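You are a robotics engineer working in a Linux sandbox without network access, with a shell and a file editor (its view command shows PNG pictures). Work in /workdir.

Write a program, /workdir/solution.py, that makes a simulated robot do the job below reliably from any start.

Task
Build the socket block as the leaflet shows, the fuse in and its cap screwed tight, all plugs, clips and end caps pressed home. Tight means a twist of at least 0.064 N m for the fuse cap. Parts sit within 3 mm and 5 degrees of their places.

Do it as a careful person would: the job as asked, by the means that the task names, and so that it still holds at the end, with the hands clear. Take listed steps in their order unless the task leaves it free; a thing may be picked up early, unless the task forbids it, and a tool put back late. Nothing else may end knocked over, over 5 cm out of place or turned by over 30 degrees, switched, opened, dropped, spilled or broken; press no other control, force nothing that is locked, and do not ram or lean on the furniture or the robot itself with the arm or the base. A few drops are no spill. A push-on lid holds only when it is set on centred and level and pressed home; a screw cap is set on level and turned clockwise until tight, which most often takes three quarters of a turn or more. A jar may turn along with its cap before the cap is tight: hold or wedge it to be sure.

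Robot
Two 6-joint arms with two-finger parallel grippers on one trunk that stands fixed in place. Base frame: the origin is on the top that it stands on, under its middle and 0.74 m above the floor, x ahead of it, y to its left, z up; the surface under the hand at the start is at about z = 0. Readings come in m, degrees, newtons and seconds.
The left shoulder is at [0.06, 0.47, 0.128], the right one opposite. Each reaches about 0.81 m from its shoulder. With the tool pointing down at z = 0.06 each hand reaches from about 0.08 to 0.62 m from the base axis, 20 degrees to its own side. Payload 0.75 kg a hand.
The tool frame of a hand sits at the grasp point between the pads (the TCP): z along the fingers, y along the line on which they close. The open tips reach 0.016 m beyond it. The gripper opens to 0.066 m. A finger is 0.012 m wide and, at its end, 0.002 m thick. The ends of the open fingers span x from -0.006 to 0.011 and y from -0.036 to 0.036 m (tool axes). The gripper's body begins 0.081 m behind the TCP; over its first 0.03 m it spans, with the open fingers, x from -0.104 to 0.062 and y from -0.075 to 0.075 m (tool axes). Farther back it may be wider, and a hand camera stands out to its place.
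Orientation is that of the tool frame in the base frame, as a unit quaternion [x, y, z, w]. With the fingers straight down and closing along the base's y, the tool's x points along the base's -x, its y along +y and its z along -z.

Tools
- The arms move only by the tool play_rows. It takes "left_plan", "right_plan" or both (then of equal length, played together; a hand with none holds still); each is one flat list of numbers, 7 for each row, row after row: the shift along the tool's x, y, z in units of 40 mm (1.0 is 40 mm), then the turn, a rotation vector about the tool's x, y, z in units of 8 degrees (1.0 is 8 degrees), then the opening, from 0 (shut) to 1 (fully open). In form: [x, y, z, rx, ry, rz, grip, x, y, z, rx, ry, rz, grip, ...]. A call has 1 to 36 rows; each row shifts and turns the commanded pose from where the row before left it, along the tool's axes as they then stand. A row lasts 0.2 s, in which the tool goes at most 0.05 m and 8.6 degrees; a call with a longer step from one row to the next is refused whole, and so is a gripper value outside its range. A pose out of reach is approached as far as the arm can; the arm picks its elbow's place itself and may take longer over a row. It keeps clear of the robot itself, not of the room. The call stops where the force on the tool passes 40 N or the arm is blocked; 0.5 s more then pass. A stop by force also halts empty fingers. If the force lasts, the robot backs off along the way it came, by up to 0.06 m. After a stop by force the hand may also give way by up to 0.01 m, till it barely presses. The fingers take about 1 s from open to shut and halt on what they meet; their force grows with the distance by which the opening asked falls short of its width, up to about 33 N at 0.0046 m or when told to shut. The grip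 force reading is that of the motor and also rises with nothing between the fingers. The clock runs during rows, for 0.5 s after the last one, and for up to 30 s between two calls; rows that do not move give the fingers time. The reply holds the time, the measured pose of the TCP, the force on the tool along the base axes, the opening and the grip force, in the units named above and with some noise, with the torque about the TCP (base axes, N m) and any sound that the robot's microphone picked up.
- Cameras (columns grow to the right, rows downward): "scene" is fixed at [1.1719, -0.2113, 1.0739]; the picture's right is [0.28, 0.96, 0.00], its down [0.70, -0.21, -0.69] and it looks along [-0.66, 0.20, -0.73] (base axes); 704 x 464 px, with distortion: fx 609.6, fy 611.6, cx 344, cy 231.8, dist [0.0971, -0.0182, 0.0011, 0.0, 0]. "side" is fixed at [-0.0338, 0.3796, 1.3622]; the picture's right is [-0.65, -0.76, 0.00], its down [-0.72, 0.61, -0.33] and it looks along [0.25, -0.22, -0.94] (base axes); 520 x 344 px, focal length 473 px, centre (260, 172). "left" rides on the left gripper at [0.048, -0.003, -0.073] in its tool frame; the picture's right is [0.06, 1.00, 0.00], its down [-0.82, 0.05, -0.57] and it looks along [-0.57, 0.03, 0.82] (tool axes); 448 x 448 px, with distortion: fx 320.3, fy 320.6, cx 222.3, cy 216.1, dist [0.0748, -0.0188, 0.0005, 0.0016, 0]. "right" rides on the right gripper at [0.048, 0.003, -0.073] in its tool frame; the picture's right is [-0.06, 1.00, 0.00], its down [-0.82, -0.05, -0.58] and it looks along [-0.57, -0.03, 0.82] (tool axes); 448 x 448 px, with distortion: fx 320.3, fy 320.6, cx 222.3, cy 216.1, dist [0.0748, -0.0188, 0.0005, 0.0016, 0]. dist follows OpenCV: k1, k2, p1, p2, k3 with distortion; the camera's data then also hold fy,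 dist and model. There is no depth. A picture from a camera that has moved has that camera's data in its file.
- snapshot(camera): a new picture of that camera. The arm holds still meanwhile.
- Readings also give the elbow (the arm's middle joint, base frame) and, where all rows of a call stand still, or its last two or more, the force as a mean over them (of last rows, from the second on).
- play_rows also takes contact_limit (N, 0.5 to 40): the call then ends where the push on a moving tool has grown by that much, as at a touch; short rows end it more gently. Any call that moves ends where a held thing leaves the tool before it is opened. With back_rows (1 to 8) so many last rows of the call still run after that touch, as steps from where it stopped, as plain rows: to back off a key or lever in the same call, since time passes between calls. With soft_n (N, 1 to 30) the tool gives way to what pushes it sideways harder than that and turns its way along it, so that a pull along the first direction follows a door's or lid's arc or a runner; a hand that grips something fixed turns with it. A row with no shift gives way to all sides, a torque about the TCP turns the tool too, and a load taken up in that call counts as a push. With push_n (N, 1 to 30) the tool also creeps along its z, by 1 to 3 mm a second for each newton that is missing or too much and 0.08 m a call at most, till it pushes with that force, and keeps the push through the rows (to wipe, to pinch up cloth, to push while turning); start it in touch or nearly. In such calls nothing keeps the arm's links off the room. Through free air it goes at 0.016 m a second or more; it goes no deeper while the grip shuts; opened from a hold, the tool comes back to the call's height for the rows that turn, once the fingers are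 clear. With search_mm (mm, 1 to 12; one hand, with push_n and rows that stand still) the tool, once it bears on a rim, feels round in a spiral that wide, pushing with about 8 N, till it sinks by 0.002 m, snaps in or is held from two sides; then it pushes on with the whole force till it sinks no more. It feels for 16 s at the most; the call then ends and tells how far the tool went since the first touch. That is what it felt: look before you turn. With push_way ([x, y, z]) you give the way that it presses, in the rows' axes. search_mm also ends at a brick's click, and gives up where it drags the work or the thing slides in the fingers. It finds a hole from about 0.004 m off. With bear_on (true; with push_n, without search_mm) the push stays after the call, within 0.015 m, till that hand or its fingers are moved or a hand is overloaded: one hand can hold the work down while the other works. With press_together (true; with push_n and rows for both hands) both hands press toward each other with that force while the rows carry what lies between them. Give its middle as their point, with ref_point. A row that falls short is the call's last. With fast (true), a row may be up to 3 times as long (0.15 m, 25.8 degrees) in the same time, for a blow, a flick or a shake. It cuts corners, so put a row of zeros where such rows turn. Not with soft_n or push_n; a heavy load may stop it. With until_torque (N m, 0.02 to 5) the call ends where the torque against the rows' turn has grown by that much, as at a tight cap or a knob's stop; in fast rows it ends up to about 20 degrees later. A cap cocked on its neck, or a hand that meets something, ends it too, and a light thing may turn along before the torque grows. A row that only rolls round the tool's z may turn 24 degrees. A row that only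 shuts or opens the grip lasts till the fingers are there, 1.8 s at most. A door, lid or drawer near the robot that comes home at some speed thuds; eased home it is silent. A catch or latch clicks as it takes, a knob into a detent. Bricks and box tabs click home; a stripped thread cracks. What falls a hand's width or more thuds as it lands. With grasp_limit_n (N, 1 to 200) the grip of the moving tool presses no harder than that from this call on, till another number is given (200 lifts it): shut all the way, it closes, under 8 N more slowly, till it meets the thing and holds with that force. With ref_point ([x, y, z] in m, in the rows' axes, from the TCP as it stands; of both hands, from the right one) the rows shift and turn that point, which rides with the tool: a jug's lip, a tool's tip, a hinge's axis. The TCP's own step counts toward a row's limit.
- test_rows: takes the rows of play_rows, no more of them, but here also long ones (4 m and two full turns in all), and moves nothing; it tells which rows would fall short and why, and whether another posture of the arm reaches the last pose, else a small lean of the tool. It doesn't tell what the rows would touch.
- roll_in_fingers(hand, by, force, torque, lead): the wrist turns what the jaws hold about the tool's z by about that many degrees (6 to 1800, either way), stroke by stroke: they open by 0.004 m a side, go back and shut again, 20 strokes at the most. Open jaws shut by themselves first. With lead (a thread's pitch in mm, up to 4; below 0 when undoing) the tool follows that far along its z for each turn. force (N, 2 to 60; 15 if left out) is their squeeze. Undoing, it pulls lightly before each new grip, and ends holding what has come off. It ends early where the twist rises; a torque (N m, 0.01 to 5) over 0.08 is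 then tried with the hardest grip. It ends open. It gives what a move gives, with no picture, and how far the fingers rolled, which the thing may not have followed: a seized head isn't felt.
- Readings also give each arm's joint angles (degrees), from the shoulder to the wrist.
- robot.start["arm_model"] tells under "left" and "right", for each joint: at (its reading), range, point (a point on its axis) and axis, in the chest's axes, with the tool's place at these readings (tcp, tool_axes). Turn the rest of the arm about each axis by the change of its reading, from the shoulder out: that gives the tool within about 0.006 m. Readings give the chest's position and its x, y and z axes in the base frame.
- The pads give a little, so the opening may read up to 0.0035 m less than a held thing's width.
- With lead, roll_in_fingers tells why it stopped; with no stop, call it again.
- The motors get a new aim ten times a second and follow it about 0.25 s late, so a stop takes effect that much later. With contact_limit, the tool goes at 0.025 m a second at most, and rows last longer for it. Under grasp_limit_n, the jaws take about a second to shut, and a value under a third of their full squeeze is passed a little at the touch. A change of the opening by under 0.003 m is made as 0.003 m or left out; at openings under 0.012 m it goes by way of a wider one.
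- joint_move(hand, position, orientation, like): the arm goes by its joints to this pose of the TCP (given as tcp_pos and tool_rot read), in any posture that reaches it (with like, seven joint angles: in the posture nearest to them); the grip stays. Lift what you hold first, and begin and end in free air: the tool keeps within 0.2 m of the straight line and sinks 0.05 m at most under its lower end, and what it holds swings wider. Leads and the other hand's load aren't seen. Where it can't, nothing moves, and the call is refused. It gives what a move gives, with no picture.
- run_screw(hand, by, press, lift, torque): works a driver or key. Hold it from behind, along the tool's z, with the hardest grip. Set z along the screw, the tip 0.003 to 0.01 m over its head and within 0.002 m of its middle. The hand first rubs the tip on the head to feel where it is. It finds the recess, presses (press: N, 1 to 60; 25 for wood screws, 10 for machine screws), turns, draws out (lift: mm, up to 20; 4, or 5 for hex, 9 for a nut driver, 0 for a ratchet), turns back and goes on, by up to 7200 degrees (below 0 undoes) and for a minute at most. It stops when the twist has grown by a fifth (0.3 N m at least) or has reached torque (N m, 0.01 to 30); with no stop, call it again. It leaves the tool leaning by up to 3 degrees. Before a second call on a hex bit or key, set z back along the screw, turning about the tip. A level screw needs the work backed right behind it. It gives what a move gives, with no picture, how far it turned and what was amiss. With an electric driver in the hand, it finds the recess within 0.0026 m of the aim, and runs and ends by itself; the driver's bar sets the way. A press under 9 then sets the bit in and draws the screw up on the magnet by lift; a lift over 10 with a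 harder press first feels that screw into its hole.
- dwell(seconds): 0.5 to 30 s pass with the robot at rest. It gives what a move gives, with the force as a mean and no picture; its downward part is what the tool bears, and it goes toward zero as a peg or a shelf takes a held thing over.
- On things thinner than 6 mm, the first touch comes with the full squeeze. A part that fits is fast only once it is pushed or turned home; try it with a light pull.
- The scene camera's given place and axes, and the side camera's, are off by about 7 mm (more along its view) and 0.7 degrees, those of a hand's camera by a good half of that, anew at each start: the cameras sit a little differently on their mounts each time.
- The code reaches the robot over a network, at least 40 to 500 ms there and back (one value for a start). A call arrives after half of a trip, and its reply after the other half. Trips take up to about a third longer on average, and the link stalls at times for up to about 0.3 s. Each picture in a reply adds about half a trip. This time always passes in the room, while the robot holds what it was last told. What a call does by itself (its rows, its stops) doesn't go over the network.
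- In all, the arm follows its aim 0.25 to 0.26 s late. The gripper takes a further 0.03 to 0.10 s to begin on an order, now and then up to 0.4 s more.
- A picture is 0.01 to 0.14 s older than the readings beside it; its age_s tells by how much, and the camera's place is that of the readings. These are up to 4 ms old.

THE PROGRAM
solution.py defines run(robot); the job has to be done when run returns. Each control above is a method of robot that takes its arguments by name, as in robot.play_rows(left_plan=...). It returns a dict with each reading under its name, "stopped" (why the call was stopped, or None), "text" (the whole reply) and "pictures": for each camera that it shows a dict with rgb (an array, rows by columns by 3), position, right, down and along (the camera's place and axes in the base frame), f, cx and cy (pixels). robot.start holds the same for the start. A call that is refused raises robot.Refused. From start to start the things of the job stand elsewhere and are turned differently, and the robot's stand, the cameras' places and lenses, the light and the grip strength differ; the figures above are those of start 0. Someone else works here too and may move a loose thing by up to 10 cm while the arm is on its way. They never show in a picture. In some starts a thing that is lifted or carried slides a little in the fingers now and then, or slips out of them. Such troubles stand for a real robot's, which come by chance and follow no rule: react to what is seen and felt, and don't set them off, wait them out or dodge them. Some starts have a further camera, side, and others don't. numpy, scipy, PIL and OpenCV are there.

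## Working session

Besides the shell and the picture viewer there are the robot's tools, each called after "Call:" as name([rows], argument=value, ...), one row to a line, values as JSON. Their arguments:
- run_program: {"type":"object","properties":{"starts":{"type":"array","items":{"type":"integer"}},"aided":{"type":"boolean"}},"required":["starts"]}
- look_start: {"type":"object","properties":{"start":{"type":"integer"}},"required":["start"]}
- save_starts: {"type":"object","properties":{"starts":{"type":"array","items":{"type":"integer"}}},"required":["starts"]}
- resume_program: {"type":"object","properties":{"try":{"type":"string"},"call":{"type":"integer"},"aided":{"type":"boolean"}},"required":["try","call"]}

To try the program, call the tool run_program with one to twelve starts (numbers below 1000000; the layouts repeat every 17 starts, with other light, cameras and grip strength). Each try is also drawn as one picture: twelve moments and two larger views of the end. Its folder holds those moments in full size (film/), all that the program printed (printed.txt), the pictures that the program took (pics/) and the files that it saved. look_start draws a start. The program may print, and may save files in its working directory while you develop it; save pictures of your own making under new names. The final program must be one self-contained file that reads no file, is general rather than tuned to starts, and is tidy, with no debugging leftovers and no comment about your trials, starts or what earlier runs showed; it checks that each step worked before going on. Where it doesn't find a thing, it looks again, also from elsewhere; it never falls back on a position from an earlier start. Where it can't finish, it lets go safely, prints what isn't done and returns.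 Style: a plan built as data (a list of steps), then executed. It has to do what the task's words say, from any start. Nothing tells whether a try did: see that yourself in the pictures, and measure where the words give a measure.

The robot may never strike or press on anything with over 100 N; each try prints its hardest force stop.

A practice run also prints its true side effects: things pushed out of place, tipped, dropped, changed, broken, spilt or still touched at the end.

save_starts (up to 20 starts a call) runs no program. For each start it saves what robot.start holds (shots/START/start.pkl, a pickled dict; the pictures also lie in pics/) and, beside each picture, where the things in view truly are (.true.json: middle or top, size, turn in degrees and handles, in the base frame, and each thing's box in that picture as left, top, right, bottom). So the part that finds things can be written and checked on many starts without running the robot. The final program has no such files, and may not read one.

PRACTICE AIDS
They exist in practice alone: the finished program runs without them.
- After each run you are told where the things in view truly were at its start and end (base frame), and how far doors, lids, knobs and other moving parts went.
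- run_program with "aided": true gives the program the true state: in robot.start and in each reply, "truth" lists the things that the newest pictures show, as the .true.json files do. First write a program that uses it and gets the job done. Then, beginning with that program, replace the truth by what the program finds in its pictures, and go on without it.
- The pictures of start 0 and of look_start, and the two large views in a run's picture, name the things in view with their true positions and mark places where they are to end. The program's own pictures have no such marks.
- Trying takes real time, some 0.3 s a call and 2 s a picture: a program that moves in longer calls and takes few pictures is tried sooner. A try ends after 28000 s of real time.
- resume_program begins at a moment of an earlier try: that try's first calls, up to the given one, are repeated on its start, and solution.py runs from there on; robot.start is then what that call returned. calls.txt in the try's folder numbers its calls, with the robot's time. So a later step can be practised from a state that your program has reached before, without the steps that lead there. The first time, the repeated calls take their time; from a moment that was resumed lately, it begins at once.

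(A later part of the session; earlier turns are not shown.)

```bash
cd /workdir; ls; wc -l src/*; cat src/k_job.py
```

```text
old
pics
runs
shots
solution.py
src
start0
tmp
   184 src/a_geom.py
   159 src/b_shape.py
   204 src/c_models.py
   233 src/d_view.py
   112 src/e_calib.py
   231 src/f_arm.py
   389 src/g_find.py
   236 src/h_cell.py
   257 src/i_grasp.py
   331 src/j_hands.py
   529 src/k_job.py
  2865 total


# ---------------------------------------------------------------- the job

NEEDS = {"press": Needs(8, 58), "slide": Needs(25, 52), "drop": Needs(45, 30), "screw": Needs(4, 40)}


class Step(collections.namedtuple("Step", "action part carrier place aside clear", defaults=(None, None, 0.0, 12.0))):
    """One step: place is the part's final pose in its carrier's frame; it comes from clear above, and from aside along the rail."""

    @property
    def key(self):
        return self.part, self.place[1, 3]


def seat(x, y, z, yaw):
    return shift(x, y, z) @ turn(EZ, yaw)


MODULES = ("switch module", "white outlet", "grey outlet", "red outlet", "charger module", "data module")
PLAN = [
    Step("find", "kit"),
    Step("press", "end cap", "rail", seat(0, 160.3, 33.9, 90), 2.5, 14),
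    *(Step("slide", name, "rail", seat(0, 125 - 50 * k, 38, -90)) for k, name in enumerate(MODULES)),
    Step("press", "end cap", "rail", seat(0, -160.3, 33.9, 90), -2.5, 14),
    Step("drop", "fuse", "switch module", FUSE_SEATED),
    Step("screw", "fuse cap", "switch module", seat(10.2, 0, 30, 0)),
    Step("press", "clip", "rail", seat(47, 75, 27.9, 90)),
    Step("press", "clip", "rail", seat(47, -75, 27.9, 90)),
    Step("press", "outlet tester", "white outlet", seat(0, 0, 41, 90)),
    Step("press", "plug timer", "grey outlet", seat(0, 0, 37.1, 90)),
    Step("press", "phone charger", "red outlet", seat(0, 0, 38.8, 90)),
    Step("press", "purple stick", "charger module", seat(-12, 0, 40, 90)),
    Step("press", "pink stick", "charger module", seat(12, 0, 36.8, 90)),
    Step("press", "teal stick", "data module", seat(-12, 0, 38.6, 90)),
    Step("press", "white stick", "data module", seat(12, 0, 42.7, 90)),
]
# The parts, in the order in which they are easiest to tell from one another.
KIT = ("red outlet", "charger module", "data module", "outlet tester", "switch module", "white outlet", "grey outlet", "plug timer", "end cap",
       "end cap", "phone charger", "teal stick", "pink stick", "purple stick", "white stick", "clip", "clip", "fuse cap", "fuse")
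TRACK, MOUTH = seat(0, 0, 38, -90), -175.1
ON_TRACK, IN_SEAT = spread(1.0, 2.0, 0.3, 0.3, 0.3, 1.2), spread(1.5, 1.5, 2.5, 2, 2, 2)
MISSES = np.stack(np.meshgrid(np.arange(-4, 4.1, 0.2), np.arange(-4, 4.1, 0.2), indexing="ij"), -1)
CAP_GRASP = pose(DOWN, (0, 0, 14.2)) @ shift(x=-1.5)
# The twist in N m that the wrist must read for the cap to count as tight, the joint's own friction included.
TIGHT = 0.135
WIGGLE = np.array([(0, 0, 0, 1.5 * np.cos(a), 0.6 * np.sin(a), 1.5 * np.sin(a)) for a in np.arange(8) * np.pi / 2] + [np.zeros(6)])


def alike(kind, T):
    """The poses that are the same as T to this kind of part."""
    return [T @ turn(EZ, spin) @ pose(S) for S in kind.same for spin in (range(0, 360, 30) if kind.is_round else (0,))]


def nearest(kind, T, other):
    """The pose that is the same as T to this kind of part, and turned most like another."""
    T = min(alike(kind, T), key=lambda A: norm(gap(A, other)[3:]))
    return T @ turn(EZ, heading((inv(T) @ other)[:3, 0])) if kind.is_round else T


class Job(Hands):
    """The steps of the leaflet. Each action looks how far its step has got, and does what is left."""

    def __init__(self, robot):
        super().__init__(robot)
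        self.parts = [Part(name) for name in KIT]
        self.named("fuse").T = FUSE_STORED
        self.chosen, self.pops, self.unheard = {}, 0, 0

    def named(self, name):
        return next((part for part in self.parts if part.name == name), None)

    def home(self, step):
        return (self.rail if step.carrier == "rail" else self.named(step.carrier).T) @ step.place

    def choose(self, step):
        """The part for a step: of the loose ones of its kind, the one that is easiest to bring."""
        if step.key not in self.chosen:
            parts = [part for part in self.parts if part.name == step.part and part not in self.chosen.values()]
            goals = alike(parts[0].kind, self.home(step))
            costs = [1e3 if part.T is None or len(parts) == 1 else Planner(self, part, goals, NEEDS[step.action]).plan()[0] for part in parts]
            part = self.chosen[step.key] = parts[int(np.argmin(costs))]
            part.carrier, part.place = self.named(step.carrier), step.place
        return self.chosen[step.key]

    def error(self, step):
        """How far a step's part is from its home: across, in height, and in turn; and the whole step to it."""
        part = self.choose(step)
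        error = gap(part.T, nearest(part.kind, self.home(step), part.T))
        return norm(error[:2]), error[2], norm(error[3:]), error

    def is_in(self, step, P):
        """Whether the tip of the step's part is in its slot with the part at this pose."""
        kind = KINDS[step.part]
        tip, home = (0, 0, -kind.half[2] - kind.tip * (not kind.is_round)), nearest(kind, self.home(step), P)
        error = apply(P, tip) - apply(home, tip)
        return norm(error[:2]) < 5.5 - 2 * kind.is_round and -4 < error[2] < 0.72 * kind.tip and norm(gap(P, home)[3:]) < 25

    def recall(self, step):
        """The step's part; one that was lost is searched for, and may turn out to be in its place."""
        part = self.choose(step)
        if part.T is None and self.holder(part) is None:
            self.observe(part)
            _, height, turned, error = self.error(step)
            if part.kind.stands:
                part.placed = abs(error[0]) < 3.5 and abs(height) < 3 and turned < 8 and MOUTH < part.T[1, 3] < 135
            else:
                part.placed = self.is_in(step, part.T)
        return part

    def refit(self, part, views):
        """Fits a part that sits in the block to pictures; returns whether they show it."""
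        if part.kind.stands:
            y = (part.place if part.fast else inv(self.rail) @ part.T)[1, 3]
            cov, starts = ON_TRACK, [self.rail @ shift(y=y + dy) @ TRACK for dy in ((0, -1.5, 1.5) if part.fast else (0, -3.5, 3.5, -7, 7))]
        else:
            cov, starts = IN_SEAT, [shift(0, y, z) @ part.T for y, z in ((0, 0), (0, 4), (0, -4), (3, 0), (-3, 0))]
        evidences, blockers = self.evidence(part, views)
        found = max((Sighting(part.kind, T, evidences, blockers, (6, 4, 3, 2), cov).node for T in starts),
                    key=lambda node: node.support - node.expected * (0.4 + 0.008 * norm(gap(node.T, starts[0])[:3])))
        log("measure", part.name, gap(found.T, part.T), f"edges {found.share:.2f}/{found.expected:.0f}", "at", (inv(self.rail) @ found.T)[:3, 3], f"{heading(found.T[:3, 0]):.1f}", "rail", gap(self.rail, np.eye(4))[[0, 1, 5]])
        shots("measure", views, [(part.kind.shape, found.T)])
        if found.share < 0.62 or part.fast and norm(gap(found.T, starts[0])[:2]) > 4:
            return False
        change = found.T @ inv(part.T)
        for other in self.resting():
            if other is part or other.placed and other.carrier is part:
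                other.T = change @ other.T
        return True

    def measure(self, part):
        """Looks at a part that sits in the block, from more sides if need be; returns whether it is there."""
        for views in self.circle(part.T[:3, 3], 190, (-50, 50, 0, 110)):
            if len(views) > 1 and self.refit(part, views):
                return True
        return False

    def check(self, step):
        """Measures how far a placed part is from its home; raises if it is neither seen there nor known to be fast."""
        part = self.choose(step)
        if not self.measure(part) and not part.fast:
            part.lose(part.T)
            raise Trouble(f"the {part.name} is not in its place")
        log("RESULT", part.name, part.fast, self.error(step)[3])
        return self.error(step)

    def find(self, _):
        """Surveys the table until the whole kit is found; what stays hidden is sought again when its turn comes."""
        for _ in range(3):
            missing = [part for part in self.parts if part.T is None]
            if missing:
                self.find_all(missing, self.survey())
            log("missing", [part.name for part in self.parts if part.T is None])

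    def aim(self, step):
        """Brings a part over its home and measures it there with both cameras; returns the arm and the part's goal."""
        part = self.choose(step)
        if part.carrier and self.holder(part) is None:
            self.measure(part.carrier)
        for _ in range(3):
            arm, goal = self.fetch(part, alike(part.kind, self.home(step)), NEEDS[step.action])
            self.carry(arm, shift(z=part.kind.tip + step.clear) @ goal)
            views = self.watch(arm)
            self.inspect(arm, views, exact=True)
            if part.carrier:
                self.refit(part.carrier, views)
            goal = nearest(part.kind, self.home(step), arm.load)
            if norm(gap(goal, arm.load)[3:]) < 25 and not np.isnan(arm.solve(goal @ part.grasp)).any():
                return arm, goal
        raise Trouble(f"the {part.name} does not come to lie right in a hand")

    def enter(self, arm, T, forces, aside=0.0):
        """Feels for the opening over the tool's pose T, and raises if there is none; the part comes down from aside."""
        chance, part, snaps = np.exp(-0.5 * (MISSES ** 2).sum(-1) / 0.8 ** 2), arm.held, arm.snaps
        depth = part.kind.tip
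        arm.follow(arm.line(shift(0, aside, gap(arm.tool, T)[2]) @ T, 10))
        arm.follow(arm.line(shift(0, aside, depth + 3) @ T, 10))
        for _ in range(10):
            best = np.unravel_index(cv2.GaussianBlur(chance, (0, 0), 3).argmax(), chance.shape)
            rim = shift(*MISSES[best], depth) @ T
            if not arm.settle(shift(z=1.8) @ rim, 0.4, 6, (1, 1, 3)):
                break
            log("  hover", MISSES[best], gap(arm.tool, shift(z=depth) @ T))
            for k, force in enumerate(forces):
                arm.follow([arm.solve(shift(z=min(gap(arm.tool, rim)[2], 0.5) - 1.5) @ rim)], force=-force * EZ)
                error = gap(arm.tool, shift(z=depth) @ T)
                log("  feel", force, error, arm.reply[arm.hand + "_ft_force"])
                if error[2] < -max(2.8, 0.3 * depth * (not part.kind.is_round)) or arm.snaps > snaps:
                    return
                if k >= 3 and error[2] > -1.5:
                    break
            chance *= 1 - 0.85 * np.exp(-0.5 * ((MISSES - error[:2]) ** 2).sum(-1) / 0.6 ** 2)
            arm.follow(arm.line(shift(z=2.5 - error[2]) @ arm.tool), force=np.zeros(3))
            self.check_grasp(arm)
        part.leads *= 0.3
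        raise Trouble(f"the {part.name} finds no way into its place")

    def push(self, arm, T, snaps):
        """Presses straight down to the tool's pose T, harder wherever it sticks, until more than these snaps are heard."""
        T, force, relief = pose(T, (*arm.tool[:2, 3], T[2, 3])), 10.0, np.zeros(3)
        for _ in range(18):
            before = gap(arm.tool, T)
            drift = before[:3] * (1, 1, 0)
            if arm.snaps > snaps or force > 34 or before[2] < -3 or norm(drift) > 3.2:
                break
            q = arm.solve(shift(z=before[2]) @ T)
            back = -3 * unit(drift) * max(norm(drift) - 0.5, 0)
            if arm.bear_down(q + WIGGLE if force > 23 else [q], back + relief - force * EZ):
                break
            felt = self.calibration.base[:3, :3] @ arm.reply[arm.hand + "_ft_force"]
            log("  push", round(force), gap(arm.tool, T), felt, relief[:2], f"bend {q[2]:.0f}")
            relief += 0.6 * felt * (1, 1, 0) * (norm(felt) > 29) * np.clip(1 - 6 / norm(felt[:2]), 0, 1)
            force += 3.3 * (before[2] - gap(arm.tool, T)[2] < 2)
        arm.follow([arm.q], force=-5 * EZ)
        return arm.snaps > snaps

    def tamp(self, step):
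        """Presses a part that stands in its place home with the shut fingertips; returns whether it snapped."""
        part = self.choose(step)
        top = part.T[:3, 3] + part.kind.shape.hi[:, 2].max() * EZ
        yaws, leans = np.array(list(itertools.product(range(0, 360, 15), (0, 15, -15)))).T
        tools = np.array([pose(R, top) for R in spins(2, yaws) @ spins(1, leans) @ DOWN]) @ shift(-PAD_MIDDLE, 0, -TIP)
        ends = shift(z=-max(self.error(step)[1], 0)) @ tools
        room = room_of(ends, np.zeros(len(ends)), 0.0, self.obstacles(but=[part]))
        q = np.array([arm.solve(shift(z=20) @ tools) for arm in self.arms])
        cost = posture_cost(q) + strain(q, NEEDS["press"]) + np.abs(leans) / 6 + np.where(room > 0.5, 0.5 * np.maximum(6 - room, 0), np.inf)
        if not np.isfinite(cost.min()):
            raise Trouble(f"no hand can press the {part.name} home")
        a, k = np.unravel_index(cost.argmin(), cost.shape)
        arm, snaps = self.arms[a], self.arms[a].snaps
        self.park(arm.partner)
        arm.grip(0)
        self.travel(arm, q[a, k], 2)
        self.glance(arm)
        arm.follow(arm.line(shift(z=3) @ tools[k]))
        arm.settle(shift(z=2) @ tools[k], 0.5, 5, (1, 1, 3))
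        arm.follow(arm.line(shift(z=-0.5) @ tools[k]), force=-3 * EZ)
        log("tamp", part.name, arm.hand, gap(arm.tool, tools[k]))
        snapped = self.push(arm, ends[k], snaps)
        part.T = shift(z=min(gap(arm.tool, tools[k])[2], 0)) @ part.T
        self.withdraw(arm)
        return snapped

    def leave(self, step, arm):
        """Lets go of a part in its slot, where a pull would lift the light rail; raises if the pictures show it outside."""
        part = arm.held
        if not part.fast:
            self.inspect(arm, [self.glance(a) for a in (arm, arm.partner) if not a.parked], exact=True)
            log("seen", gap(arm.load, nearest(part.kind, self.home(step), arm.load)))
            if not self.is_in(step, arm.load):
                raise Trouble(f"the {part.name} does not go in")
        part.placed, part.retries = True, 0
        self.release(arm)

    def press(self, step):
        part = self.recall(step)
        if not part.placed:
            arm, goal = self.aim(step)
            snaps = arm.snaps
            self.enter(arm, goal @ part.grasp, (0, 2, 4, 7, 10, 13), step.aside)
            part.fast = self.push(arm, goal @ part.grasp, snaps)
            log("pressed", part.name, part.fast, gap(arm.load, goal))
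            self.leave(step, arm)
        while part.placed:
            across, height, _, _ = self.check(step)
            if part.carrier and across > 2 and self.measure(part.carrier):
                height = self.check(step)[1]
            if part.fast and height < 2.2 + min(part.retries, 2):
                return
            if part.retries >= 4 or not (part.fast or self.is_in(step, part.T)):
                part.placed = part.fast
                break
            part.retries += 1
            part.fast |= self.tamp(step) or self.error(step)[1] < 1.2
        raise Trouble(f"the {part.name} does not go home")

    def drop(self, step):
        part = self.recall(step)
        if not part.placed:
            arm, goal = self.aim(step)
            T = goal @ part.grasp
            self.enter(arm, T, (0, 1, 2, 3, 3, 3))
            for height, force in itertools.product((12, 0), (1, 2, 3, None)):
                error = gap(arm.tool, shift(z=height) @ T)
                log("  sink", force, error)
                if norm(error[:2]) > 2.5 or force is None and error[2] > 2.5:
                    raise Trouble(f"the {part.name} does not go in")
                if force and error[2] > 2:
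                    arm.follow(arm.line(shift(z=height) @ T, 4), force=-force * EZ)
            part.placed = True
            self.release(arm)
            part.T = goal
        self.measure(part.carrier)
        across, height, _, _ = self.check(step)
        if across > 3 or abs(height) > 3:
            part.lose(part.T)
            raise Trouble(f"the {part.name} is not down in its holder")
        part.fast = True

    def orbit(self, arm, home, degrees, force=None):
        """Turns the tool clockwise round the cap's axis; returns the twist that the wrist is left with, in N m."""
        part = arm.held
        P = shift(z=max(arm.load[2, 3] - home[2, 3] - 0.5 * (force is not None), -0.5)) @ nearest(part.kind, home, arm.load)
        tools = [P @ turn(EZ, -a) @ part.grasp for a in np.linspace(0, degrees, int(abs(degrees) / 7) + 2)[1:]]
        if arm.follow(self.calibration.solve(arm, np.array(tools)), 2, force):
            raise Trouble(f"the {arm.hand} hand met something")
        return -arm.reading[:3, 2] @ arm.reply[arm.hand + "_moment"]

    def stroke(self, arm, home, way):
        """Turns the cap as far as the wrist rolls, clockwise if way is 1, and grips it anew; returns whether it was tight."""
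        part, taut = arm.held, [False]
        while way * arm.q[5] < 135 + 25 * taut[-1]:
            degrees = way * (6 if taut[-1] else 20)
            twist = self.orbit(arm, home, degrees, -2 * EZ)
            log("  twist", round(twist, 2), gap(arm.load, home)[:3])
            part.turned += degrees
            taut.append(way > 0 and twist > TIGHT)
            if sum(taut[-4:]) >= 3:
                return True
        arm.relax()
        P = shift(z=np.clip(arm.load[2, 3] - home[2, 3], 0, 3)) @ nearest(part.kind, home, arm.tool @ inv(CAP_GRASP))
        arm.grip(arm.width + 9)
        part.grasp = CAP_GRASP
        arm.follow(arm.line(P @ CAP_GRASP))
        self.orbit(arm, home, -150 * way - arm.q[5])
        P = pose(nearest(part.kind, home, arm.load), P[:3, 3])
        arm.settle(P @ CAP_GRASP, 0.6)
        arm.grip(0)
        part.grasp = pinched(part.kind, inv(P) @ arm.tool)
        return False

    def set_on(self, step):
        """Sets the cap level on its neck; returns the arm that holds it."""
        arm, goal = self.aim(step)
        T = goal @ arm.held.grasp
        arm.follow(arm.line(shift(z=9) @ T, 5))
        arm.settle(shift(z=7) @ T, 0.4, 8, (1, 1, 3))
        for force in (0, 2, 4):
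            arm.follow(arm.line(T, 3), force=-force * EZ)
        log("set on", gap(arm.load, goal))
        if gap(arm.load, goal)[2] > 6:
            arm.held.leads *= 0.3
            raise Trouble(f"the {arm.held.name} does not go on its neck")
        arm.held.placed, arm.held.turned = True, 0
        return arm

    def screw(self, step):
        part = self.recall(step)
        if part.placed:
            self.check(step)
        arm = self.retake(part, part.T, NEEDS["screw"]) if part.placed else self.set_on(step)
        try:
            tight = any(self.stroke(arm, self.home(step), 1) for _ in range(8))
        except Slip:
            part.T, part.placed = shift(z=1) @ self.home(step), True
            raise
        if not tight or part.turned < 270:
            for _ in range(2 if tight else 5):
                self.stroke(arm, self.home(step), -1)
            part.placed = False
            raise Trouble(f"the {part.name} does not take its thread")
        arm.relax()
        self.release(arm)
        part.T, part.fast, part.retries = self.home(step), True, part.retries + 1
        self.measure(part.carrier)
        across, height, _, _ = self.check(step)
        if max(across - 0.8, height) > 1.2 + part.retries:
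            raise Trouble(f"the {part.name} is not down on its neck")

    def retake(self, part, goal, needs, later=None):
        """Takes a part that sits in the block in a grasp that serves up to the goal; returns the arm."""
        cost, arm, grasp = Holds(self, part, grasps_of(part.kind), [goal], needs, later).direct()
        log("direct", cost, arm.hand)
        if not np.isfinite(cost):
            raise Trouble(f"no hand can take hold of the {part.name}")
        self.take(arm, part, grasp)
        return arm

    def along(self, arm):
        """Where the module in the hand is, across the rail and along it."""
        return (inv(self.rail) @ arm.load)[:2, 3]

    def on_rail(self, arm, x, y, z=-0.5, yaw=0.0):
        """The tool's pose for the module in the hand to be there, turned about the middle of its front."""
        front = arm.held.kind.half[0]
        return self.rail @ shift(x, y + front, z) @ turn(EZ, yaw) @ shift(y=-front) @ TRACK @ arm.held.grasp

    def advance(self, arm, x, y, force, yaw=0.0):
        """Slides the module in the hand over the floor of the rail; returns by how much it lags."""
        way = np.sign(y - self.along(arm)[1])
        stopped = arm.follow(arm.line(self.on_rail(arm, x, y, yaw=yaw), 7), 1, way * force * EY - 1.5 * EZ)
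        log("  slide to", round(y, 1), round(x, 1), force, gap(arm.tool, self.on_rail(arm, x, y, 0, yaw)), arm.reply[arm.hand + "_ft_force"])
        if stopped or gap(arm.tool, self.on_rail(arm, x, y, 0))[2] > 4:
            raise Trouble(f"the {arm.held.name} is jammed")
        return way * (y - self.along(arm)[1])

    def regrasp(self, arm):
        """Lets the module lie down flat on the pad, and takes it anew."""
        part = arm.held
        arm.relax()
        arm.grip(arm.width + 6)
        level = self.rail @ shift(*self.along(arm)) @ turn(EZ, heading((inv(self.rail) @ arm.load)[:3, 1])) @ TRACK
        found = Sighting(part.kind, level, *self.evidence(part, [self.glance(arm)]), (8, 5, 3, 2), spread(2, 2, 0.1, 0.1, 0.1, 2))
        arm.grip(0)
        before, part.grasp = part.grasp, pinched(part.kind, inv(found.T) @ arm.tool)
        log("regrasp", found, gap(inv(part.grasp), inv(before)), f"width {arm.width:.1f}", "rail", gap(self.rail, np.eye(4))[[0, 1, 5]], f"bend {arm.q[2]:.0f}")

    def thread(self, arm):
        """Leads the module under the rail's lips with one corner first, draws it against that side and turns it straight."""
        part = arm.held
        for side in (-1, 1, -1, 1):
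            x, yaw = -4 * side, 7 * side
            arm.follow(arm.line(self.on_rail(arm, x, MOUTH - 7, 2, yaw)))
            arm.settle(self.on_rail(arm, x, MOUTH - 6, 1.5, yaw), 0.6, 4, (1, 2, 2))
            for force in (0.5, 2, 3):
                if gap(arm.tool, self.on_rail(arm, x, MOUTH, 0))[2] > 0.3:
                    arm.follow(arm.line(self.on_rail(arm, x, MOUTH - 5, -1, yaw)), force=-force * EZ)
            log("  on pad", round(x, 1), gap(arm.tool, self.on_rail(arm, x, MOUTH, 0, yaw)))
            for across, along, turned in ((1, 2, 1), (-0.8, 3.5, 1), (-0.8, 6, 0.45), (-0.4, 10, 0)):
                self.advance(arm, across * x, MOUTH + along, 0.5, turned * yaw)
            if self.advance(arm, 0, MOUTH + 14, 1) < 6:
                return
            self.advance(arm, self.along(arm)[0], MOUTH - 5, 0.5)
        part.placed = self.along(arm)[1] > MOUTH
        self.release(arm)
        raise Trouble(f"the {part.name} does not go under the rail's lips")

    def shove(self, arm, end):
        """Slides the module in the hand along the rail, as far towards the end as the arm goes with ease, and lets it go."""
        stops = np.linspace(self.along(arm)[1], end, 60)
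        tools = np.array([self.on_rail(arm, 0, y) for y in stops])
        bends = np.nan_to_num(arm.solve(np.array([tools, tools @ shift(z=-30)]))[..., 2]).min(0)
        end = end if bends.min() > min(28, bends[0] - 2) else stops[np.cumsum(bends < min(34, bends[0] - 1)) == 0][-1]
        force = 1.0
        while force < 4.3 and self.along(arm)[1] < end - 0.8:
            here = self.along(arm)[1]
            lag = self.advance(arm, 0, min(end, here + 25), force)
            force += 0.7 * (lag > 3.5 or end - here < 4.5)
        arm.relax()
        self.release(arm)

    def slide(self, step):
        part, end = self.recall(step), step.place[1, 3] + 1
        for _ in range(6):
            if part.placed:
                lag = 1 - self.check(step)[3][1]
                if lag < 1.7:
                    part.fast = True
                    return
                arm = self.retake(part, shift(y=min(lag, 60)) @ part.T, NEEDS["slide"], self.home(step))
            else:
                arm, entry = self.fetch(part, [self.rail @ shift(y=MOUTH - 9) @ TRACK], NEEDS["slide"], self.home(step))
                self.lower(arm, entry)
                part.placed = True
                self.regrasp(arm)
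            if self.along(arm)[1] < MOUTH + 1:
                self.thread(arm)
            self.shove(arm, end)
        raise Trouble(f"the {part.name} does not slide home")

    def recover(self):
        """Lifts the hands clear after a step went wrong; what is in its place is let go first."""
        for arm in sorted(self.arms, key=lambda a: -a.tool[2, 3]):
            if arm.held is not None and arm.held.placed:
                self.release(arm)
            elif not arm.parked and arm.tool[2, 3] < 130:
                arm.follow(arm.line(shift(z=30) @ arm.tool, 6), force=np.zeros(3))

    def perform(self, step):
        """Tries a step until it is done; returns what stands in its way if it cannot be."""
        failures, trouble = 0, None
        for _ in range(20):
            try:
                if trouble:
                    self.recover()
                for arm in self.arms:
                    if arm.held is not None and failures in (3, 5):
                        self.set_aside(arm)
                getattr(self, step.action)(step)
                return None
            except Exception as caught:
                log("TROUBLE", repr(caught), "" if isinstance(caught, Trouble) else __import__("traceback").format_exc())
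                trouble = caught
                failures += not isinstance(caught, Slip)
            if failures == 8:
                break
        return trouble

    def mend(self, done):
        """Presses parts home again if one was heard to pop out and not to snap back, the likeliest first."""
        arm, pressed = self.arms[0], [step for step in done[::-1] if step.action == "press"]
        popped, self.pops = arm.sounds["pop"] > self.pops, arm.sounds["pop"]
        for step in sorted(pressed, key=lambda s: s.part != "end cap") if popped else ():
            if arm.snaps + self.unheard < len(pressed):
                log("MEND", step.part, dict(arm.sounds))
                part = self.choose(step)
                part.fast, part.retries = False, 0
                trouble = self.perform(step)
                if trouble:
                    return trouble
        self.unheard = len(pressed) - arm.snaps
        return None

    def clear(self):
        """Leaves what the hands hold on the table, and takes them away from the block."""
            self.recover()
        for arm in self.arms:
            if arm.held is not None:
                    self.set_aside(arm)
        for arm in self.arms:
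                self.park(arm)


def run(robot):
    job = Job(robot)
    for k, step in enumerate(PLAN):
        log("=== step", k - 1, step.part, "t", job.arms[0].reply["time"])
        trouble = job.perform(step) or job.mend(PLAN[:k + 1])
        log("saved", save(job, f"s{k - 1}"), dict(job.arms[0].sounds))
        if trouble:
            log("FAILED", step.part, trouble)
            job.clear()
            print(f"Stopped because {trouble}. Not done:", ", ".join(f"{left.action} {left.part}" for left in PLAN[k:]))
            return
    job.clear()
    print("The socket block is built.")
```

```bash
cd /workdir; cp -r src old/src8; cat src/c_models.py; cat tmp/c1.py tmp/c2.py
```

```text
# ---------------------------------------------------------------- the kit

FLOOR = 18.0
BOARD_TOP = 10.0
FUSE_STORED, FUSE_SEATED = shift(60, -375, 28), shift(10.2, 0, 20)


def make_board():
    board = Shape(2.5).box((-109.7, -419.5, 0), (209.4, 419.5, BOARD_TOP), weight=0.6, foot=0)
    board.box((-31.9, -234.9, BOARD_TOP), (31.9, -170.2, FLOOR), foot=0)
    board.box((-31.9, 170, BOARD_TOP), (31.9, 181.9, 16.1), foot=0)
    for x, y in itertools.product((-40.1, 60.9), (-142.9, 107.1)):
        board.box((x, y, BOARD_TOP), (x + 10, y + 35.8, 16.1), foot=0)
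    holders = (((-65, -5), -375, 13.9, 13.9, 20.2, 4.3, 4.3), ((60,), -375, 11.9, 11.9, 26.2, 3.9, 3.9),
               ((-75, -20, 35, 90), -300, 16.9, 12.9, 26.2, 6.9, 4.6), ((-55, 40), 265, 25.9, 14, 20.2, 15.8, 4.8),
               ((-60, 25, 110), 355, 23, 23, 33.2, 9.5, 9.5))
    for xs, y, half_x, half_y, top, hole_x, hole_y in holders:
        for x in xs:
            board.box((x - half_x, y - half_y, BOARD_TOP), (x + half_x, y + half_y, top), foot=0)
            board.rect(x - hole_x, x + hole_x, y - hole_y, y + hole_y, top)
    return board.done()


def make_rail():
    rail = Shape(2.5).box((-28.8, -168.9, BOARD_TOP), (28.8, 168.9, FLOOR), foot=0)
    rail.box((28.8, -150.4, BOARD_TOP), (60.1, 150.4, FLOOR + 0.2), foot=0)
    for side in (-1, 1):
        lip, wall = sorted((21.4 * side, 28.8 * side)), sorted((25.8 * side, 28.8 * side))
        rail.rect(*lip, -150.4, 150.4, 31.5).block((lip[0], -150.4, 28.5), (lip[1], 150.4, 31.5))
        rail.block((wall[0], -150.4, BOARD_TOP), (wall[1], 150.4, 31.5))
        rail.rect(-15.5, 15.5, 160 * side - 4.4, 160 * side + 4.4, FLOOR)
        rail.circle(47, 75 * side, FLOOR + 0.2, 3.9)
    return rail.done()


BOARD, RAIL = make_board(), make_rail()
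TABLE = Solid(corners((-368, -658, -1), (420, 566, 0)))


@functools.lru_cache(maxsize=None)
def make_gripper(width, sweep=0.0):
    """The fingers, the body, the camera and the wrist in the tool's frame; the fingers may open by sweep a side."""
    solids = []
    for side in (-1, 1):
        for z0, z1 in ((16, -14), (-14, -81)):
            solids.append(Solid([(x0 + (x1 - x0) * f, side * (width / 2 + (y0 + (y1 - y0) * f)), z)
                                 for x0, x1 in ((-2.5, -38), (8.3, 27.5)) for y0, y1 in ((0, 0), (2.2 + sweep, 42 + sweep))
                                 for z in (z0, z1) for f in [(16 - z) / 97]]))
    return solids + [Solid(corners(*box)) for box in (((-104, -75, -135), (62, 75, -81)), ((34, -22, -90), (66, 22, -64)),
                                                      ((-50, -50, -235), (50, 50, -135)))]


class Hand:
    """A gripper as a body that hides what lies behind it."""
    reach = 260.0

    def __init__(self, width):
        self.solids = make_gripper(round(width))

    def entry(self, points, eye):
        best = np.full(len(points), np.inf)
        for solid in self.solids:
            slope = (points - eye) @ solid.planes[:, :3].T
            t = -(solid.planes @ np.r_[eye, 1]) / np.where(np.abs(slope) < 1e-9, 1e-9, slope)
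            near, far = np.where(slope < 0, t, 0).max(1), np.where(slope < 0, np.inf, t).min(1)
            best = np.where(near < far, np.minimum(best, near), best)
        return best


def make_surroundings():
    """The leaflet on its stand and the basket, in the board's frame."""
    leaflet = [(x, y, z) for xs in ((220, 366), (420, 420)) for y in (-212, 212) for x, z in zip(xs, (0, 280))]
    basket = [(x, y, z) for x in (8, 400) for ys in ((-760, -760), (-473, -468)) for y, z in zip(ys, (0, 102))]
    return [Solid(leaflet), Solid(basket)]


def make_robot_feet():
    """The arms' plates and columns and the camera pole, in the base frame."""
    solids = [Solid(corners((-45, -55, 0), (80, 55, 45))), Solid(corners((-35, -40, 0), (65, 40, 700)))]
    for y in (-470, 470):
        for radius, top in ((121, 22), (70, 175)):
            rim = [(60 + radius * np.cos(a), y + radius * np.sin(a)) for a in np.radians(np.arange(30, 360, 60))]
            solids.append(Solid([(*p, z) for p in rim for z in (0, top)]))
    return solids


CUBE_TURNS = [R for R in (np.eye(3)[list(order)] * signs for order in itertools.permutations(range(3))
                          for signs in itertools.product((1, -1), repeat=3)) if np.linalg.det(R) > 0]
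HALF_TURN = rot(EZ, 180)


class Kind:
    """A sort of part. Its frame lies in the middle of its body, with z up as it stands in the finished block.

    half: half sizes of the body. same: turns that change nothing. tip: the length of what goes into its seat.
    mark: bright and dark points on its top or bottom. jaws: the axes along which it can be pinched.
    """

    def __init__(self, colour, half, shape, same=(), tip=0.0, is_round=False, stands=False, mark=None, jaws=(0, 1)):
        self.colour, self.half, self.shape, self.tip, self.is_round = colour, np.array(half, float), shape.done(), tip, is_round
        self.same, self.stands, self.mark, self.jaws = [np.eye(3), *same], stands, mark, (0,) if is_round else jaws
        self.skin = np.concatenate([solid.skin(5) for solid in self.shape.solids])
        self.hull = (Shape().rod(0, 0, -half[2], half[2], half[0]) if is_round else Shape().box(-self.half, self.half, 1.5)).done()
        self.lookalikes = []
        for R in CUBE_TURNS:
            if np.abs(np.abs(R) @ self.half - self.half).max() < 5 and not any(self.agree(R, S) for S in self.lookalikes):
                self.lookalikes.append(R)

    def span(self, axis):
        """The middle and the width of what the fingers hold when they close along an axis."""
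        tip = self.tip * (axis == 2)
        return -EZ * tip / 2, 2 * self.half[axis] + tip

    def agree(self, A, B, tolerance=40):
        """Whether two orientations are the same to this part."""
        if self.is_round:
            return any(angle_between(A[:3, :3] @ S[:, 2], B[:3, 2]) < tolerance for S in self.same)
        return any(norm(logv(A[:3, :3] @ S @ B[:3, :3].T)) < tolerance for S in self.same)


def lopsided(points):
    """The mark of a part that is brighter at these points than opposite them."""
    return np.array([points, points @ HALF_TURN])


def module(colour, dress):
    shape = Shape().box((-24.7, -20.8, -10), (24.7, 20.8, 20), foot=0).box((-24.5, -24.8, -20), (24.5, 24.8, -10), foot=0.5)
    label = np.array([(x, y, 20) for x in range(-14, 15, 2) for y in (-17.5, -16)], float)
    return Kind(colour, (24.7, 20.8, 20), dress(shape), stands=True, mark=lopsided(label * (1, -1, 1) if colour == "white" else label))


def outlet_top(shape):
    return shape.rect(-7.9, -0.4, -7.6, -5, 20).rect(-7.9, -0.4, 5, 7.6, 20).circle(7.85, 0, 20, 2.9)


def switch_top(shape):
    return shape.box((-20.8, -10.9, 20), (-8.1, 10.9, 23.6)).rod(10.2, 0, 20, 25.2, 6.6).circle(10.2, 0, 25.2, 3.35)


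def charger_top(shape):
    return shape.rect(-14.8, -9.2, -6.8, 6.8, 20).rect(9.2, 14.8, -6.8, 6.8, 20)


def data_top(shape):
    return shape.rect(-16.3, -7.7, -6.5, 6.5, 20).rect(9.6, 14.2, -8, 8, 20)


def body(half, radius, spacing=2.0):
    return Shape(spacing).box(np.negative(half), half, radius)


def plug(colour, half, radius, dial=0.0, mark=None):
    shape, foot = body(half, radius), -half[2]
    for x in (-6.35, 6.35):
        shape.box((x - 0.75, 0.8, foot - 15.8), (x + 0.75, 6.9, foot), weight=0.5)
    shape.rod(0, -7.6, foot - 19.5, foot, 2.2, 0.7, (1, 0))
    if dial:
        shape.rod(0, 0, half[2], half[2] + 3.7, dial)
    return Kind(colour, half, shape, tip=19.5, mark=mark)


def tongued(colour, half, radius, tongue):
    """A body with a box under it that goes into a slot."""
    x, y, length = tongue
    shape = body(half, radius).box((-x, -y, -half[2] - length), (x, y, -half[2]))
    return Kind(colour, half, shape, [HALF_TURN], length, jaws=(0, 1, 2))


def clip():
    shape = body((9, 11, 9.7), 0, 1.5).rod(0, 0, -17.2, -9.7, 2.9, 1, (1, 0))
    for x in (-9, 9):
        hole = [(x, -7.4, -6.1), (x, 7.4, -6.1), (x, 7.4, 6.1), (x, -7.4, 6.1)]
        for a, b in zip(hole, hole[1:] + hole[:1]):
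            shape.edge(a, b, np.sign(x) * EX)
    return Kind("orange", (9, 11, 9.7), shape, [HALF_TURN], 7.5, jaws=(0, 1, 2))


def fuse_cap():
    shape = Shape(1.5).rod(0, 0, -9.2, 9.2, 10.45).circle(0, 0, -9.2, 7.4, -EZ)
    mouth = np.array([[rot(EZ, a) @ (radius, 0, -9.2) for a in range(0, 360, 45)] for radius in (9, 3)])
    return Kind("black", (10.45, 10.45, 9.2), shape, tip=10.0, is_round=True, mark=mouth)


KINDS = {
    "switch module": module("black", switch_top),
    "white outlet": module("white", outlet_top),
    "grey outlet": module("grey", outlet_top),
    "red outlet": module("red", outlet_top),
    "charger module": module("blue", charger_top),
    "data module": module("green", data_top),
    "end cap": tongued("black", (9, 28.8, 15.9), 2.6, (3.5, 14.9, 6.9)),
    "outlet tester": plug("yellow", (17.9, 16.1, 21), 3.4, mark=lopsided(np.array([(10, -1.5, 21), (10, 1.5, 21)]))),
    "plug timer": plug("cream", (21.1, 19.8, 17.1), 4.7, 13.7),
    "phone charger": plug("black", (15.9, 14.8, 18.8), 2.9),
    "white stick": tongued("white", (12.7, 5.2, 22.7), 1, (7, 1.8, 9)),
    "purple stick": tongued("purple", (8.8, 4.4, 20), 2, (6, 2.2, 9)),
    "pink stick": tongued("pink", (11.6, 4.6, 16.8), 1, (6, 2.2, 9)),
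    "teal stick": tongued("teal", (10.5, 7.5, 18.6), 1, (5.9, 3.9, 11.3)),
    "clip": clip(),
    "fuse cap": fuse_cap(),
    "fuse": Kind("metal", (3, 3, 16), Shape(1.5).rod(0, 0, -16, 16, 3).band(-9.8, 3).band(9.8, 3), [rot(EX, 180)], 21.2, is_round=True),
}
exec(open('/workdir/tmp/pv.py').read())
# dataset of aim pairs
data=[]
for d in sorted(sum((glob.glob(f'/workdir/runs/{r}_*') for r in sys.argv[2:]),[])):
    r=Run(os.path.basename(d)); step=-1
    for i,l in enumerate(r.log):
        m=re.search(r'=== step (-?\d+)',l)
        if m: step=int(m.group(1))
        m=re.match(r'\[(\d+)\] inspect 2 (.*?) \[',l)
        if m and m.group(2)==sys.argv[1] and any('hover' in x for x in r.log[i+1:i+3]):
            c=int(m.group(1)); job=r.job(step-1); st=PLAN[step+1]
            for p in job.parts:
                if p.name==st.part and not p.placed: p.T=None
            cs=[k for k in r.pics if k<=c][-6:]; vs=[r.view(job,k,blocker=k>=cs[-2]) for k in cs]
            own,side=vs[-1],vs[-2]
            tool=own.pose@inv(own.arm.mount)
            keep=[]
            for v in (own,side):
                v=copy.copy(v); v.blockers=[]; v.arm=None; v.node=None; v.spots=None; keep.append(v)
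            side.blockers=[(Hand(own.arm.width),tool)]
            data.append(dict(name=r.d[-12:]+str(c),own=keep[0],side=keep[1],tool=tool,width=own.arm.width,P=shift(z=KINDS[st.part].tip+st.clear)@job.home(st)))
builtins.View=View
import pickle
for x in data:
    for k in ('own','side'): x[k]={a:b for a,b in x[k].__dict__.items() if a not in('bins','ground')}
pickle.dump(data,open('/workdir/tmp/pairs.pkl','wb')); print(len(data))
exec(open('/workdir/tmp/pv.py').read())
data=pickle.load(open('/workdir/tmp/pairs.pkl','rb'))
for x in data:
    for k in ('own','side'):
        v=View.__new__(View); v.__dict__.update(x[k]); x[k]=v
    x['side'].blockers=[(Hand(x['width']),x['tool'])]
def make(hx,hy,hz,rad,stem=17.2):
    shape = body((hx, hy, hz), rad, 1.5).rod(0, 0, -stem, -hz, 2.9, 1, (1, 0))
    for x in (-hx, hx):
        hole = [(x, -7.4, -6.1), (x, 7.4, -6.1), (x, 7.4, 6.1), (x, -7.4, 6.1)]
        for a, b in zip(hole, hole[1:] + hole[:1]):
            shape.edge(a, b, np.sign(x) * EX)
    return shape.done()
def best(shape,x,views,starts,cov):
    out=[]
    for S in starts:
        n=Node(S,cov); fit([(v,Node(v.pose),shape,n) for v in views],(6,4,3,2)); out.append(n)
    return max(out,key=lambda n:n.support-0.4*n.expected)
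shape=make(9,11,9.7,0)
for x in data:
    P=x['P']; tool=x['tool']
    R=np.kron(np.eye(2),tool[:3,:3]); x['cov']=R@spread(3,1,3,0.5,4,0.5)@R.T
    P=tool@inv(pinched(KINDS['clip'],inv(P)@tool))
    n=best(shape,x,[x['own'],x['side']],[shift(a,b,z)@P for z in (-4,-2,0,2,4) for a,b in ((0,0),(2,0),(-2,0),(0,2),(0,-2))],x['cov'])
    x['T']=tool@inv(pinched(KINDS['clip'],inv(n.T)@tool))
def test(*p):
    shape=make(*p); rows=[]
    for x in data:
        st=[shift(z=z)@x['T'] for z in (-2.5,0,2.5)]
        a=best(shape,x,[x['own']],st,x['cov']); b=best(shape,x,[x['side']],st,x['cov']); c=best(shape,x,[x['own'],x['side']],st,x['cov'])
        rows.append((x['width'],a.share,b.share,c.share,a.T[2,3]-b.T[2,3],c.T[2,3]-b.T[2,3]))
    rows=np.array(rows)
    for sel in (rows[:,0]<99,): print(p,sel.sum(),'shares',rows[sel,1:4].mean(0).round(3),'own-side z',np.round(np.percentile(rows[sel,4],[10,50,90]),1),'joint-side',np.round(np.percentile(rows[sel,5],[10,50,90]),1))
for p in eval(sys.argv[1]): test(*p)
```

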